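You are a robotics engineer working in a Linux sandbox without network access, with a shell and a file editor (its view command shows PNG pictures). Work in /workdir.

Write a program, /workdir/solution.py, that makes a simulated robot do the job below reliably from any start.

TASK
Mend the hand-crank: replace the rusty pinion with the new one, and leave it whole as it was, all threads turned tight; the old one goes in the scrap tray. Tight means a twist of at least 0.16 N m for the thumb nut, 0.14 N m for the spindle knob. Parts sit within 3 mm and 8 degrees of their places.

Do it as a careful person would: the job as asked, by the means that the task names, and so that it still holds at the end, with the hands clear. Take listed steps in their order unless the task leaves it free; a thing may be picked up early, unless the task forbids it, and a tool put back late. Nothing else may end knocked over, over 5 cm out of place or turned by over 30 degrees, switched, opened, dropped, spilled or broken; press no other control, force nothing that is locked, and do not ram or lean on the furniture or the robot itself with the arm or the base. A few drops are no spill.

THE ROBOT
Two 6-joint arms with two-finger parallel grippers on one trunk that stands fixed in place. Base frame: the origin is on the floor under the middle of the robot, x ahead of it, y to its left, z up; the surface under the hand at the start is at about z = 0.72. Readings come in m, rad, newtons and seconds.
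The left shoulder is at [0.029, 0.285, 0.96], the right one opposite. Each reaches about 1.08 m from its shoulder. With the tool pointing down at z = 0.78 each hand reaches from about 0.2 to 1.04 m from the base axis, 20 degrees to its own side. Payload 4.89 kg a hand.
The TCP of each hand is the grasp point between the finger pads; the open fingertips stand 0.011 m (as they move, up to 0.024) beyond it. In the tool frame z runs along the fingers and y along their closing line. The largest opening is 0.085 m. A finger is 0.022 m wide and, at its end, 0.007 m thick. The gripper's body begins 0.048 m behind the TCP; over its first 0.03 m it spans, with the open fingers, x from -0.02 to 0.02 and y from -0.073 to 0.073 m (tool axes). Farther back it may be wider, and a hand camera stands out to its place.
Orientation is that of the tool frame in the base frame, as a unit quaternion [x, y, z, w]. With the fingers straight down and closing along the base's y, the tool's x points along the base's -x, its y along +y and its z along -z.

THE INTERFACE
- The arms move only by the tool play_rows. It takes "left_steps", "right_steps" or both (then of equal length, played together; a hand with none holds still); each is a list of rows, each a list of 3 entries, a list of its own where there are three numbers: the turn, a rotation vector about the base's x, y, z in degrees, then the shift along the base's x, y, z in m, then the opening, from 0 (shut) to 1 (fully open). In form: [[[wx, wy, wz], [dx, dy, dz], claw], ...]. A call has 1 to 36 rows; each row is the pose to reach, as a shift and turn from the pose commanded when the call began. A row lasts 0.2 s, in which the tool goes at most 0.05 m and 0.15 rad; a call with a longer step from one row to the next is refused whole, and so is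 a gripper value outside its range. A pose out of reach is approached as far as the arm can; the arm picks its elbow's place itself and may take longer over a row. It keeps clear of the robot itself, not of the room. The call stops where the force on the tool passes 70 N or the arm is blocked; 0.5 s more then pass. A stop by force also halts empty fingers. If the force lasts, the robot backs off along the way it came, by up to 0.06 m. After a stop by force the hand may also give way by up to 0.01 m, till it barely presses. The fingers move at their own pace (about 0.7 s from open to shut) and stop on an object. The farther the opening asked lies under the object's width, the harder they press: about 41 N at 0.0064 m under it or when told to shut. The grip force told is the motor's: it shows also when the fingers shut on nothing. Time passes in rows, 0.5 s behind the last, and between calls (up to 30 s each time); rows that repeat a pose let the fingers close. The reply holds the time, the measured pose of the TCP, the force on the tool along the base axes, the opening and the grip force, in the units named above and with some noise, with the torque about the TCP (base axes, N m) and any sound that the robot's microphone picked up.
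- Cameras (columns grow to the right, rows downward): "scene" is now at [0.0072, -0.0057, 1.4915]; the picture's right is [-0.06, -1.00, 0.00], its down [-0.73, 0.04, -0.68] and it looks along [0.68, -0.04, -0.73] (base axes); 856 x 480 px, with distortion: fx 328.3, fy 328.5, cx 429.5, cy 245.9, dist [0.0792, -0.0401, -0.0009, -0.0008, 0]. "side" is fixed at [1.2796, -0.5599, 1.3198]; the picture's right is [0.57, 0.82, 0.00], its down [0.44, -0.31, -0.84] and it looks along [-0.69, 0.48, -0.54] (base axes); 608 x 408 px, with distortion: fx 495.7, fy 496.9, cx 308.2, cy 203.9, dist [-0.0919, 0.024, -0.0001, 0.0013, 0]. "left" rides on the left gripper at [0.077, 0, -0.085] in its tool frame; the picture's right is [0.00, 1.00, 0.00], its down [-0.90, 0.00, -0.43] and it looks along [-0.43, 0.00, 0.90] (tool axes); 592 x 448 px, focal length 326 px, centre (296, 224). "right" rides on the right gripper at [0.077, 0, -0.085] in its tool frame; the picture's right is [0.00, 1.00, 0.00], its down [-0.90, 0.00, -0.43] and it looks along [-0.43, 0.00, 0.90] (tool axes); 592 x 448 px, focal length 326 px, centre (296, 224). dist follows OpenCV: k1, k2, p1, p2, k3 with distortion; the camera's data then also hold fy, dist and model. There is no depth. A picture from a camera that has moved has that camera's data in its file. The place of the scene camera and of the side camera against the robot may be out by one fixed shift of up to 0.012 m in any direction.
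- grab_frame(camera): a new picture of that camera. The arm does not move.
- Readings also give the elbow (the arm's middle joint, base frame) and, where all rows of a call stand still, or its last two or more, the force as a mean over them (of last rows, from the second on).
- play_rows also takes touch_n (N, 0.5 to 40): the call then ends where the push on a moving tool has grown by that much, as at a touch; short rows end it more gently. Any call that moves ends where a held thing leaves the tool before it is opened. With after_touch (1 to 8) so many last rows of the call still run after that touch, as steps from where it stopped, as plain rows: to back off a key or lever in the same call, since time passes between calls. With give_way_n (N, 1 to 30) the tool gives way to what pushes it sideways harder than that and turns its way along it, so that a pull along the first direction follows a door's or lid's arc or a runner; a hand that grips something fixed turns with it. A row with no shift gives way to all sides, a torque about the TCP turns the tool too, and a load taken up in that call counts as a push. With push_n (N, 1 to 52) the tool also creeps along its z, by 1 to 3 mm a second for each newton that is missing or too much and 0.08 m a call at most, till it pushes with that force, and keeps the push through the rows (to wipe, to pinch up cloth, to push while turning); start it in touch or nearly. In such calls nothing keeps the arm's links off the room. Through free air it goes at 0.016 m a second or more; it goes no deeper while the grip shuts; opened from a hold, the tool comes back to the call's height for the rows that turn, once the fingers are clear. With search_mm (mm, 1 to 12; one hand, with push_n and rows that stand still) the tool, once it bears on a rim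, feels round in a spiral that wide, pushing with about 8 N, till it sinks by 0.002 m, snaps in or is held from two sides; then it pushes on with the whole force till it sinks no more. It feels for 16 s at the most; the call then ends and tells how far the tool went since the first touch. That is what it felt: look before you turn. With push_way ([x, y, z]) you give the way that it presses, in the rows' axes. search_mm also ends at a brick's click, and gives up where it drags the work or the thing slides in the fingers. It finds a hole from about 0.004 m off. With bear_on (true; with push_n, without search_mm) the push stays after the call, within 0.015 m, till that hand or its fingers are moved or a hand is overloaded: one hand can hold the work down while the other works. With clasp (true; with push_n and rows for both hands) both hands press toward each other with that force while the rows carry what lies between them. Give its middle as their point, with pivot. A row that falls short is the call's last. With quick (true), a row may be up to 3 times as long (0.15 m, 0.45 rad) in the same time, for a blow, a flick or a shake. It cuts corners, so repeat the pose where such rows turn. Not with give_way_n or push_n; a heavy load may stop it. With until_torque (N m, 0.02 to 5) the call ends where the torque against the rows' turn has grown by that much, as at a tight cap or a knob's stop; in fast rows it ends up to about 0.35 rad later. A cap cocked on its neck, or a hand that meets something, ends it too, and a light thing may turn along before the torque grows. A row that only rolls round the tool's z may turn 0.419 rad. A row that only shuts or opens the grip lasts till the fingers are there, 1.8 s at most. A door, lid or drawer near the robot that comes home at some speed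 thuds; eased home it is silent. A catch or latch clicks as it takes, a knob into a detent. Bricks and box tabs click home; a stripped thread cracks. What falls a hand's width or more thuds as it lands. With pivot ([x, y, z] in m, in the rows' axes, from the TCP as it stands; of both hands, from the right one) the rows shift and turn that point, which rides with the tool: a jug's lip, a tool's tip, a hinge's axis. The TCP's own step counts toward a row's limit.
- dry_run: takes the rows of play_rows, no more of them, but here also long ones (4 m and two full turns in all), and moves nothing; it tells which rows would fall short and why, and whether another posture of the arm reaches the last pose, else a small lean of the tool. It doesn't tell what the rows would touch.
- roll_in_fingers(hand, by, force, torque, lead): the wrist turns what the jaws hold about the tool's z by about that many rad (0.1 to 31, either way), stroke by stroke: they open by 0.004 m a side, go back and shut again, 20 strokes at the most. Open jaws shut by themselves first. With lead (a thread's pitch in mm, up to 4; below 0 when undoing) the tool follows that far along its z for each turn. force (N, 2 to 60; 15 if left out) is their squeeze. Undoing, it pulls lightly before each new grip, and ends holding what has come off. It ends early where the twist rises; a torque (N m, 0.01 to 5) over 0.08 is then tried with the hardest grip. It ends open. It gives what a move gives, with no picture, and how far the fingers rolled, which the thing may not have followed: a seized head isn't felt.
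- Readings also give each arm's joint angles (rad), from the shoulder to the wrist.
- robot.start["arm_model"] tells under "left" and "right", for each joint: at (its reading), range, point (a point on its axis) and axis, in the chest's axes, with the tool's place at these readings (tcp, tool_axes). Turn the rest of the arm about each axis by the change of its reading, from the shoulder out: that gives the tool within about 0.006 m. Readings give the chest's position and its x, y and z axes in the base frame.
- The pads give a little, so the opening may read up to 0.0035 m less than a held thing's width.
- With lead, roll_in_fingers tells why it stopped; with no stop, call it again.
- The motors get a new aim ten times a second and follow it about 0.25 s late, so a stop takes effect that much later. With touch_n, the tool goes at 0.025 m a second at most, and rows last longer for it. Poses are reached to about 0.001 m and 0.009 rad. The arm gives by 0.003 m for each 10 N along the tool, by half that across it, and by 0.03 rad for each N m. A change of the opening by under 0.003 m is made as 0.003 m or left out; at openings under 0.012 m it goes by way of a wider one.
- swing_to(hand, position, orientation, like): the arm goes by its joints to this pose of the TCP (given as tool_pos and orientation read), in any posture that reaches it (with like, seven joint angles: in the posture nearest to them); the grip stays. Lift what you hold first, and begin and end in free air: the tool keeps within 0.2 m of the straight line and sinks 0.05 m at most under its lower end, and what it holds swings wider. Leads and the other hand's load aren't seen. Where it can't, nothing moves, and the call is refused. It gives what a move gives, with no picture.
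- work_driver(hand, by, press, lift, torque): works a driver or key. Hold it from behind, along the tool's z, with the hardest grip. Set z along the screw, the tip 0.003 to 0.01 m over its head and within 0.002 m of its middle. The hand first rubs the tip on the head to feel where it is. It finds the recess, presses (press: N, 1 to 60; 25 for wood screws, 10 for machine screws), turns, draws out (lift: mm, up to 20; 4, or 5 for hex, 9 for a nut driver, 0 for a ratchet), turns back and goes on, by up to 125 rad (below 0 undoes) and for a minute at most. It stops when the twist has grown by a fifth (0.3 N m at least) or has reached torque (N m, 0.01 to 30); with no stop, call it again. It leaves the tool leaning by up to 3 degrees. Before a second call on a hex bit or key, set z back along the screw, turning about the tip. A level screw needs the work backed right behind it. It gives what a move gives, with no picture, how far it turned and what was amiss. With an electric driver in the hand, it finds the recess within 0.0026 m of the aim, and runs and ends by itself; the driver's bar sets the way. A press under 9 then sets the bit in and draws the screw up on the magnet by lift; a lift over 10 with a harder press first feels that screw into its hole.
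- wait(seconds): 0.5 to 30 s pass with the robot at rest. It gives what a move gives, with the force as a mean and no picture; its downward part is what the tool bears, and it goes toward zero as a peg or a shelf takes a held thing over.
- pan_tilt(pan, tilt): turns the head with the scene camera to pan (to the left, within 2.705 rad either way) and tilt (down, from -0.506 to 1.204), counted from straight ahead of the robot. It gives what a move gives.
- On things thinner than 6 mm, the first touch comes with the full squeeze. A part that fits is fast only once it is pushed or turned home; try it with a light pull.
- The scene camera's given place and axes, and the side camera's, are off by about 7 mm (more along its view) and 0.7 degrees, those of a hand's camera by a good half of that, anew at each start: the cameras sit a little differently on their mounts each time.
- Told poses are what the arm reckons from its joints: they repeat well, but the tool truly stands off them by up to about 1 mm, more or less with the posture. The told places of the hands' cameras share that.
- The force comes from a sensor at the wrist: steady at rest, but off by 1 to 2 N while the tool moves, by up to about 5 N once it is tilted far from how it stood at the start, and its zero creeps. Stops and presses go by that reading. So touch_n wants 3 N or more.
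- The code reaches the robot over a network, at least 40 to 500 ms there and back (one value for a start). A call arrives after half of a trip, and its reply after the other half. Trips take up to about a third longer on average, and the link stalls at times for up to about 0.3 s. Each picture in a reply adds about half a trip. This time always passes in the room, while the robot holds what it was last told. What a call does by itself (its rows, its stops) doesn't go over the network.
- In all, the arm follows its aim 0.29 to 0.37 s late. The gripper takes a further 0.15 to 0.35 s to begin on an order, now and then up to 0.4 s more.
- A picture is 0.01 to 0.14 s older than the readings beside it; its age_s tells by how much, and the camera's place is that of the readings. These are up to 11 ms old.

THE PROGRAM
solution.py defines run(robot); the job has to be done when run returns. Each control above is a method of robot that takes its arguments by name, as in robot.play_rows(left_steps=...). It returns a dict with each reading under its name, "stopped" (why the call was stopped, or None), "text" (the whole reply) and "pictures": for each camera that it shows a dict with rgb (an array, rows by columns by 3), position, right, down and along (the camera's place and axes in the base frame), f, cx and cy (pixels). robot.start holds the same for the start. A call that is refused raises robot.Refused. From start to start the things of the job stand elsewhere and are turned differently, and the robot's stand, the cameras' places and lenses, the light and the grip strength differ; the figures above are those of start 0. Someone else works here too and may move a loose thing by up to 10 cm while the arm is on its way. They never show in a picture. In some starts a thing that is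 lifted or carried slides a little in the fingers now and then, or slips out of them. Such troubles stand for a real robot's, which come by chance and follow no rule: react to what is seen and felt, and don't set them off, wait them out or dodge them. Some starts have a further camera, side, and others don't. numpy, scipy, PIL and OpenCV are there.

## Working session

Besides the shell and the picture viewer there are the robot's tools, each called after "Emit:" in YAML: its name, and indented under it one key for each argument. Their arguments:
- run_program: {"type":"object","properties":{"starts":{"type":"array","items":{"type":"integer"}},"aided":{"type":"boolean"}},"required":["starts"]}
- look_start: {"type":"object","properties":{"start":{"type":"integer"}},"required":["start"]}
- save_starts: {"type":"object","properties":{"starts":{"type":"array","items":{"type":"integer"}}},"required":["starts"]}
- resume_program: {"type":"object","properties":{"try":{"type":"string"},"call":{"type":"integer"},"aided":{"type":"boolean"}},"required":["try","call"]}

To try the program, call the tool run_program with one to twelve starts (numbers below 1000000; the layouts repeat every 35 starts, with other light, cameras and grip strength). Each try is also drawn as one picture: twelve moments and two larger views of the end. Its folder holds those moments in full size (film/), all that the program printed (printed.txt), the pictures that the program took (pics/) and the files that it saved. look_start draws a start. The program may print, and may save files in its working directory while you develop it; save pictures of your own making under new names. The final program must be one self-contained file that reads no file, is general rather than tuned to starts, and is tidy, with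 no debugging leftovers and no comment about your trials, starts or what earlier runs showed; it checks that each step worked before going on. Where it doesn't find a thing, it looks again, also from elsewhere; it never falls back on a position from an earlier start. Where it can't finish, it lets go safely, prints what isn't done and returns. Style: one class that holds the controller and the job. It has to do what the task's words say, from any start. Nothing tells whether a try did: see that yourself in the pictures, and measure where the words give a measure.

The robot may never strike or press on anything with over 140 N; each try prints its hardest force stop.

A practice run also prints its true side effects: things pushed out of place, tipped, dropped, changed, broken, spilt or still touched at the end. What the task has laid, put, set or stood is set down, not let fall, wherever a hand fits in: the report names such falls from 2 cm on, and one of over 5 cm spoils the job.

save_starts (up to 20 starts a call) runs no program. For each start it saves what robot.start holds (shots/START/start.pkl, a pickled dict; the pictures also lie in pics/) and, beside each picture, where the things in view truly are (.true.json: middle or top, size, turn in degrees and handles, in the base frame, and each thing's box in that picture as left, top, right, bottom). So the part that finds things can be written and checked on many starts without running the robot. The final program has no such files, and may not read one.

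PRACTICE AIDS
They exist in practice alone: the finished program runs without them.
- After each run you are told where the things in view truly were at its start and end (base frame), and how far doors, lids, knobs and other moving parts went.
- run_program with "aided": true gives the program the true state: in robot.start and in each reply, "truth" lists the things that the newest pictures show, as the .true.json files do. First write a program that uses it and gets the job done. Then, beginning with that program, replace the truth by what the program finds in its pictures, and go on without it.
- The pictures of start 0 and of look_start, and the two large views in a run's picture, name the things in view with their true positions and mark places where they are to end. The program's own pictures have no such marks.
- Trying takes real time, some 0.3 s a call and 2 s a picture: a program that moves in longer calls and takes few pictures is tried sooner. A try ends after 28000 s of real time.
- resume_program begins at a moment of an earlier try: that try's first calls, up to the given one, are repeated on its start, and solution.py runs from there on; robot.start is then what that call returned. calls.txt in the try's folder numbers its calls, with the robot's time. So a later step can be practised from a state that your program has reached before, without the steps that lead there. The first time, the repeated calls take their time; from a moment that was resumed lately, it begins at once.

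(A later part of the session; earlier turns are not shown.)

View /workdir/m0.png

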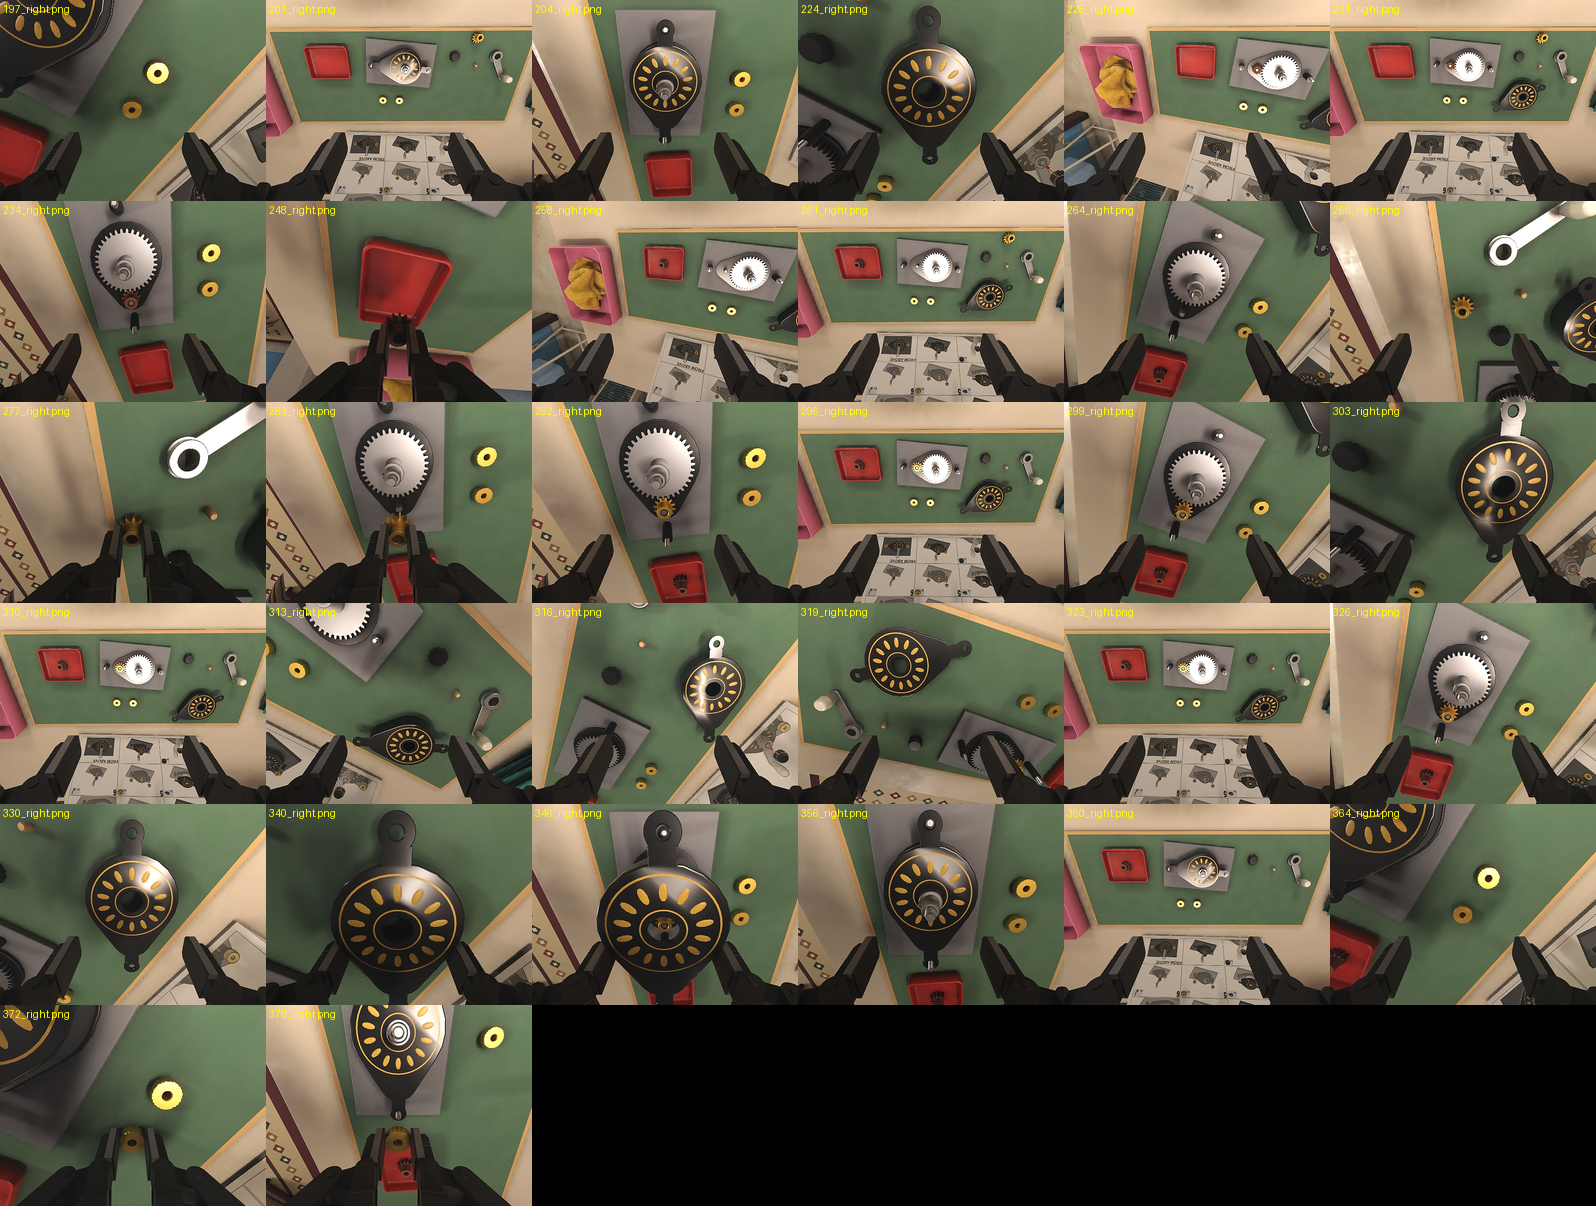

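View /workdir/m1.png

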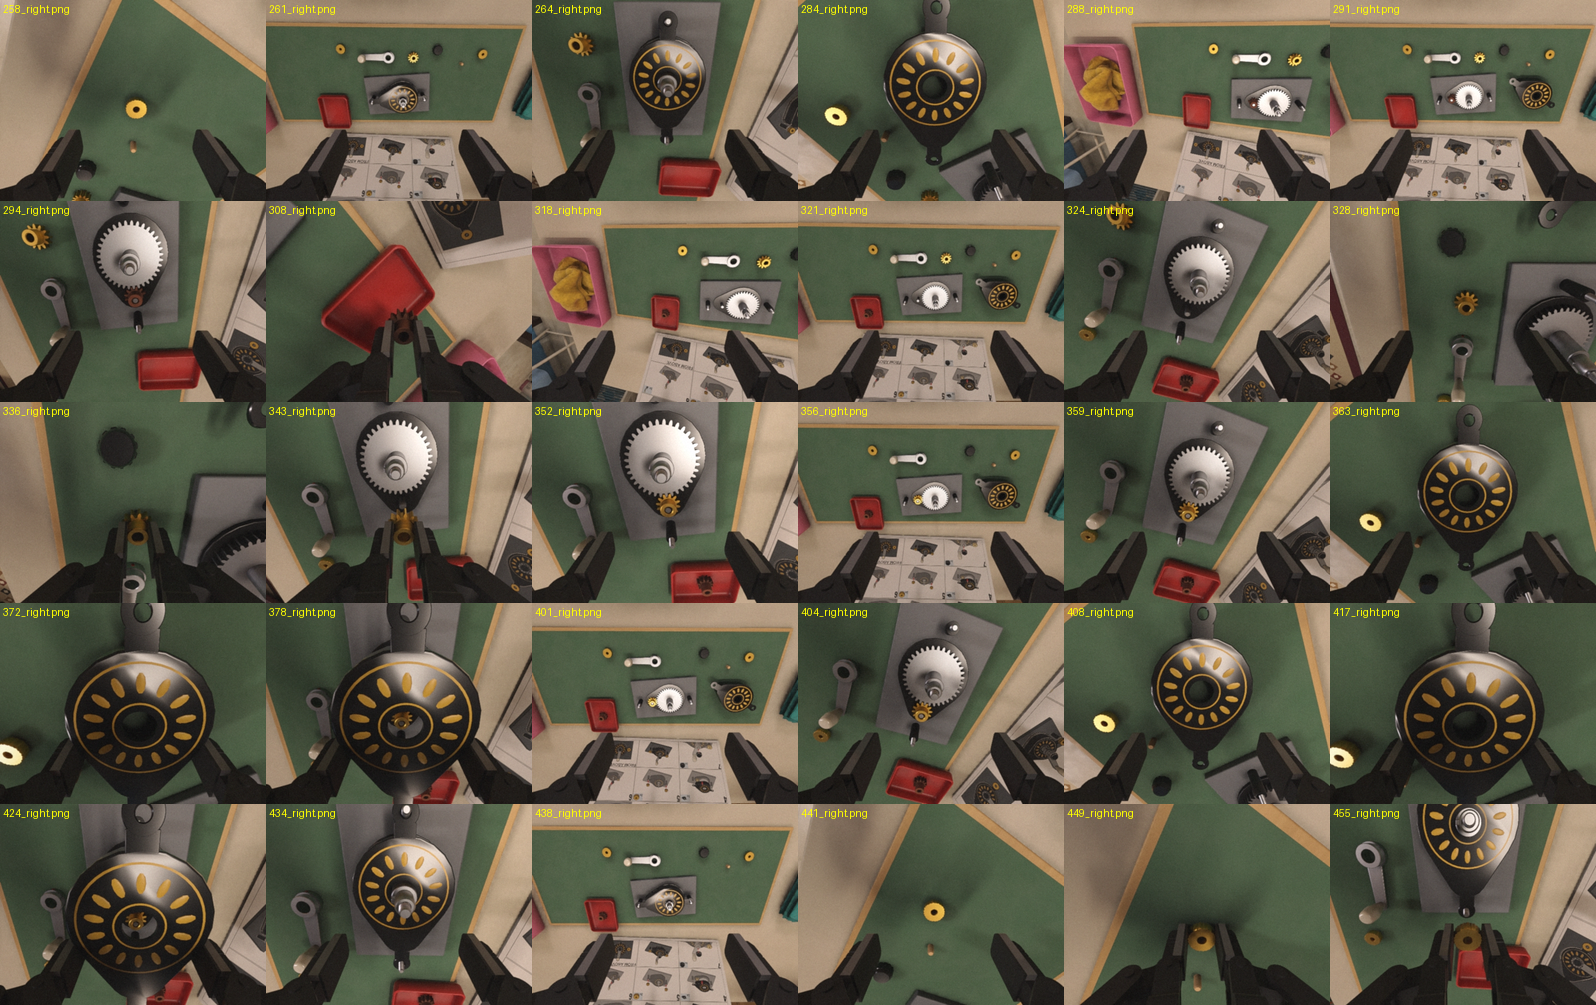

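View /workdir/m2.png

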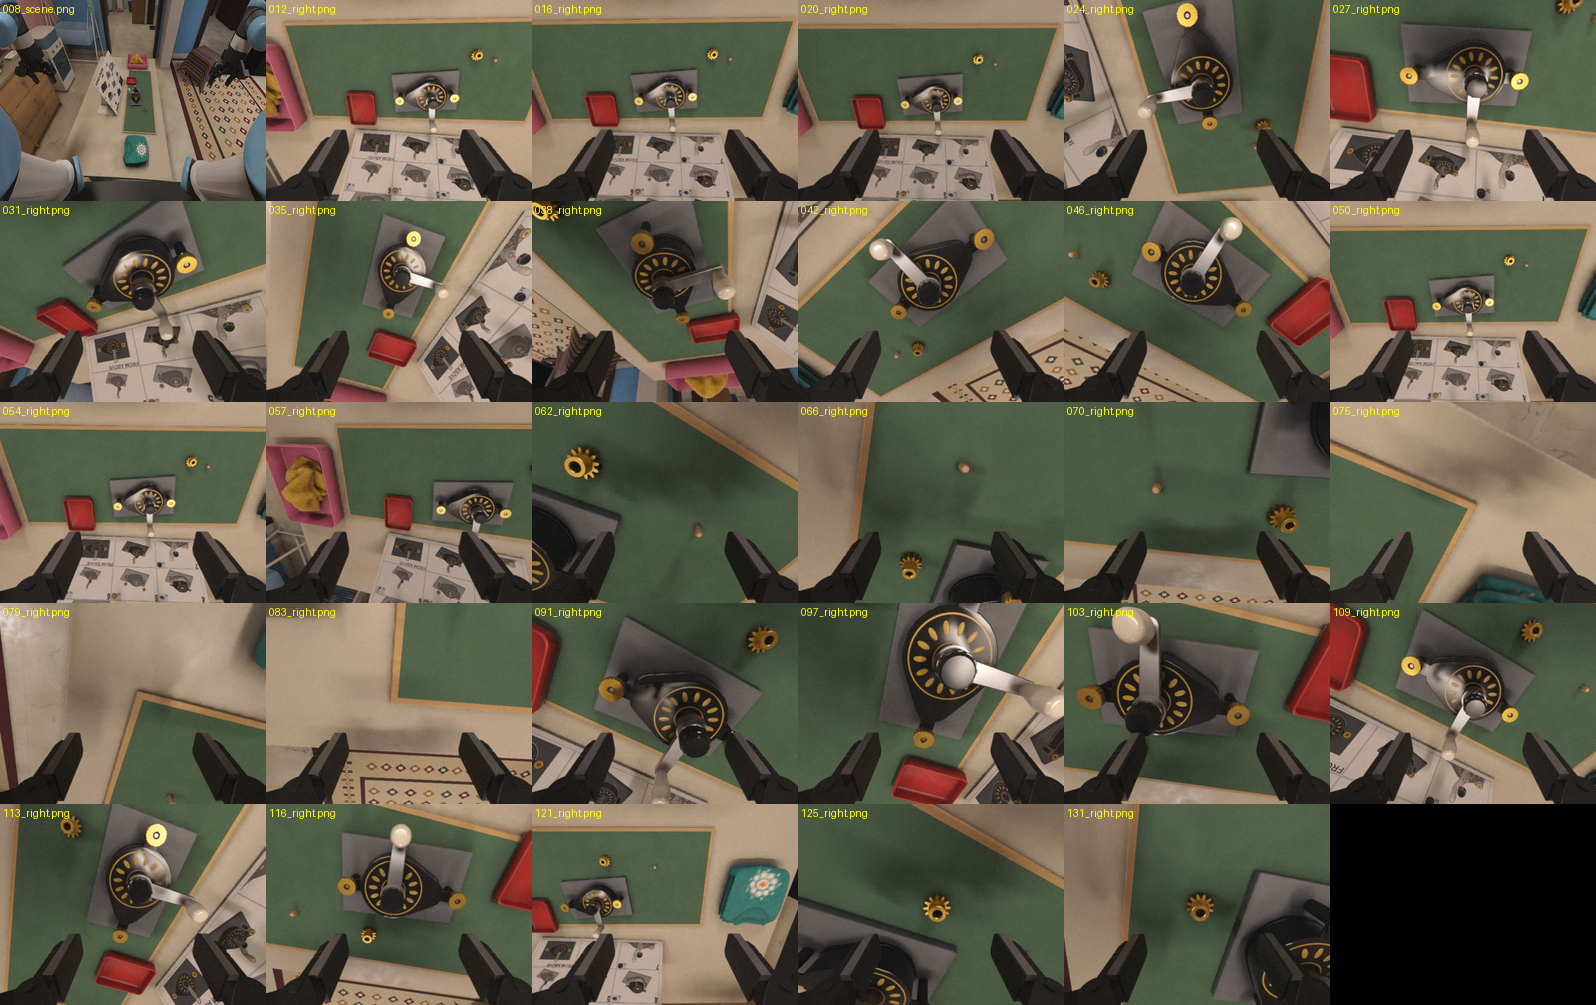

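View /workdir/m3.png

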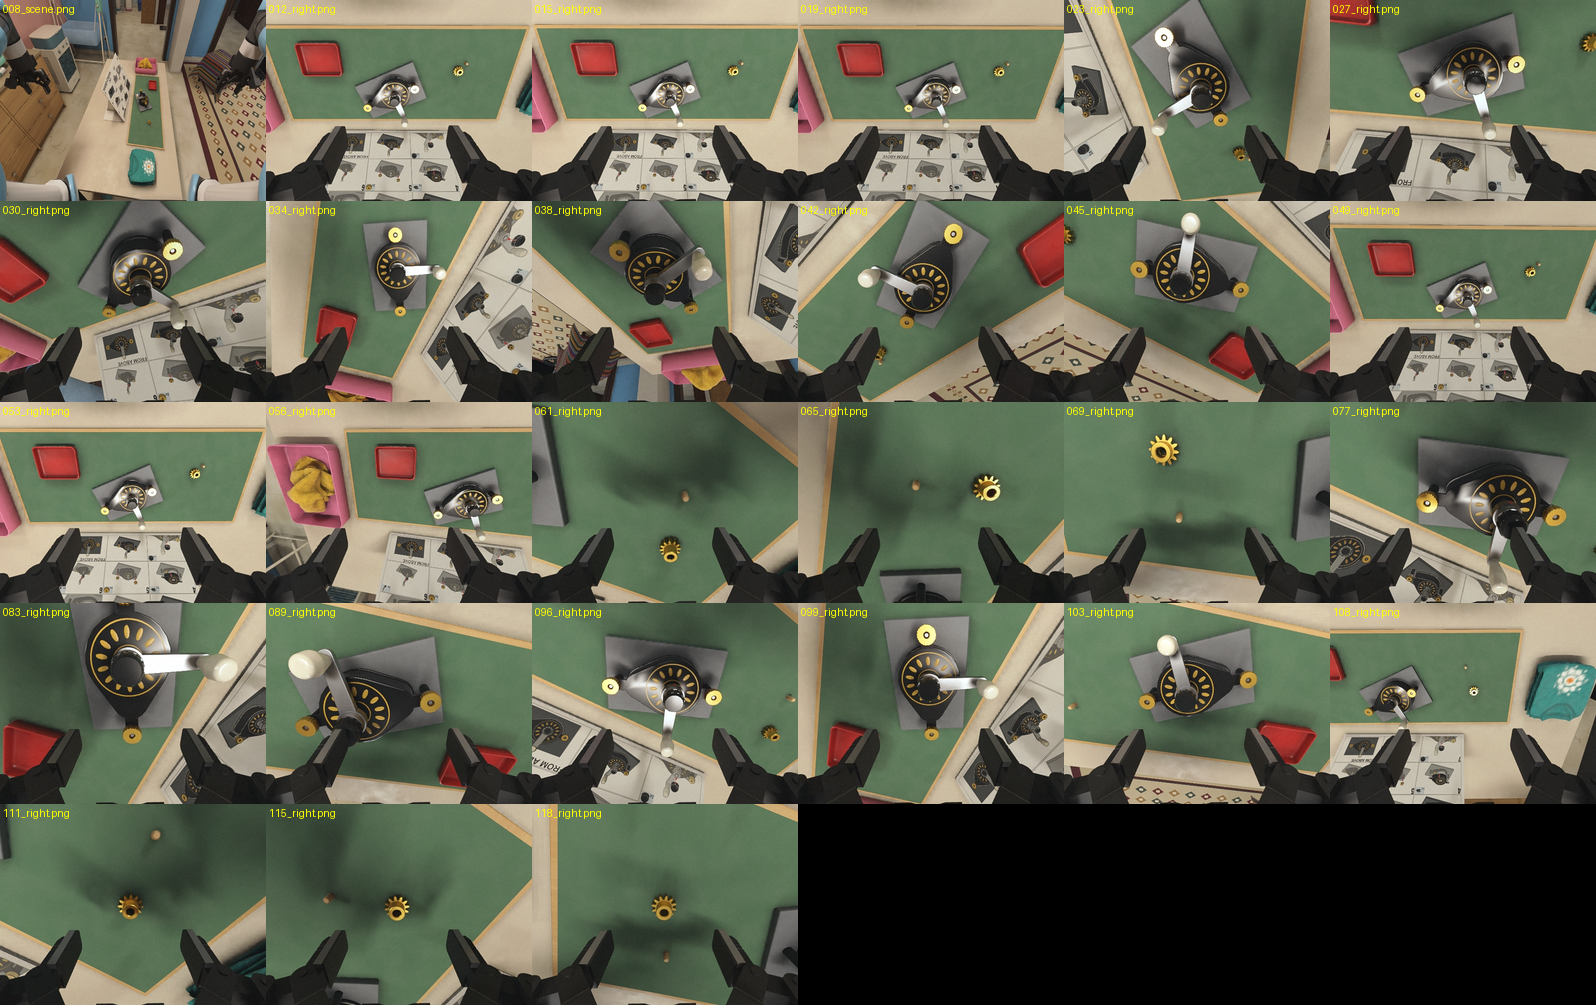

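```bash
cd /workdir && md5sum solution.py runs/031_start135/solution.py
```

```text
c22516ed27bd71ffb0aab1ded968f40e  solution.py
c22516ed27bd71ffb0aab1ded968f40e  runs/031_start135/solution.py
```

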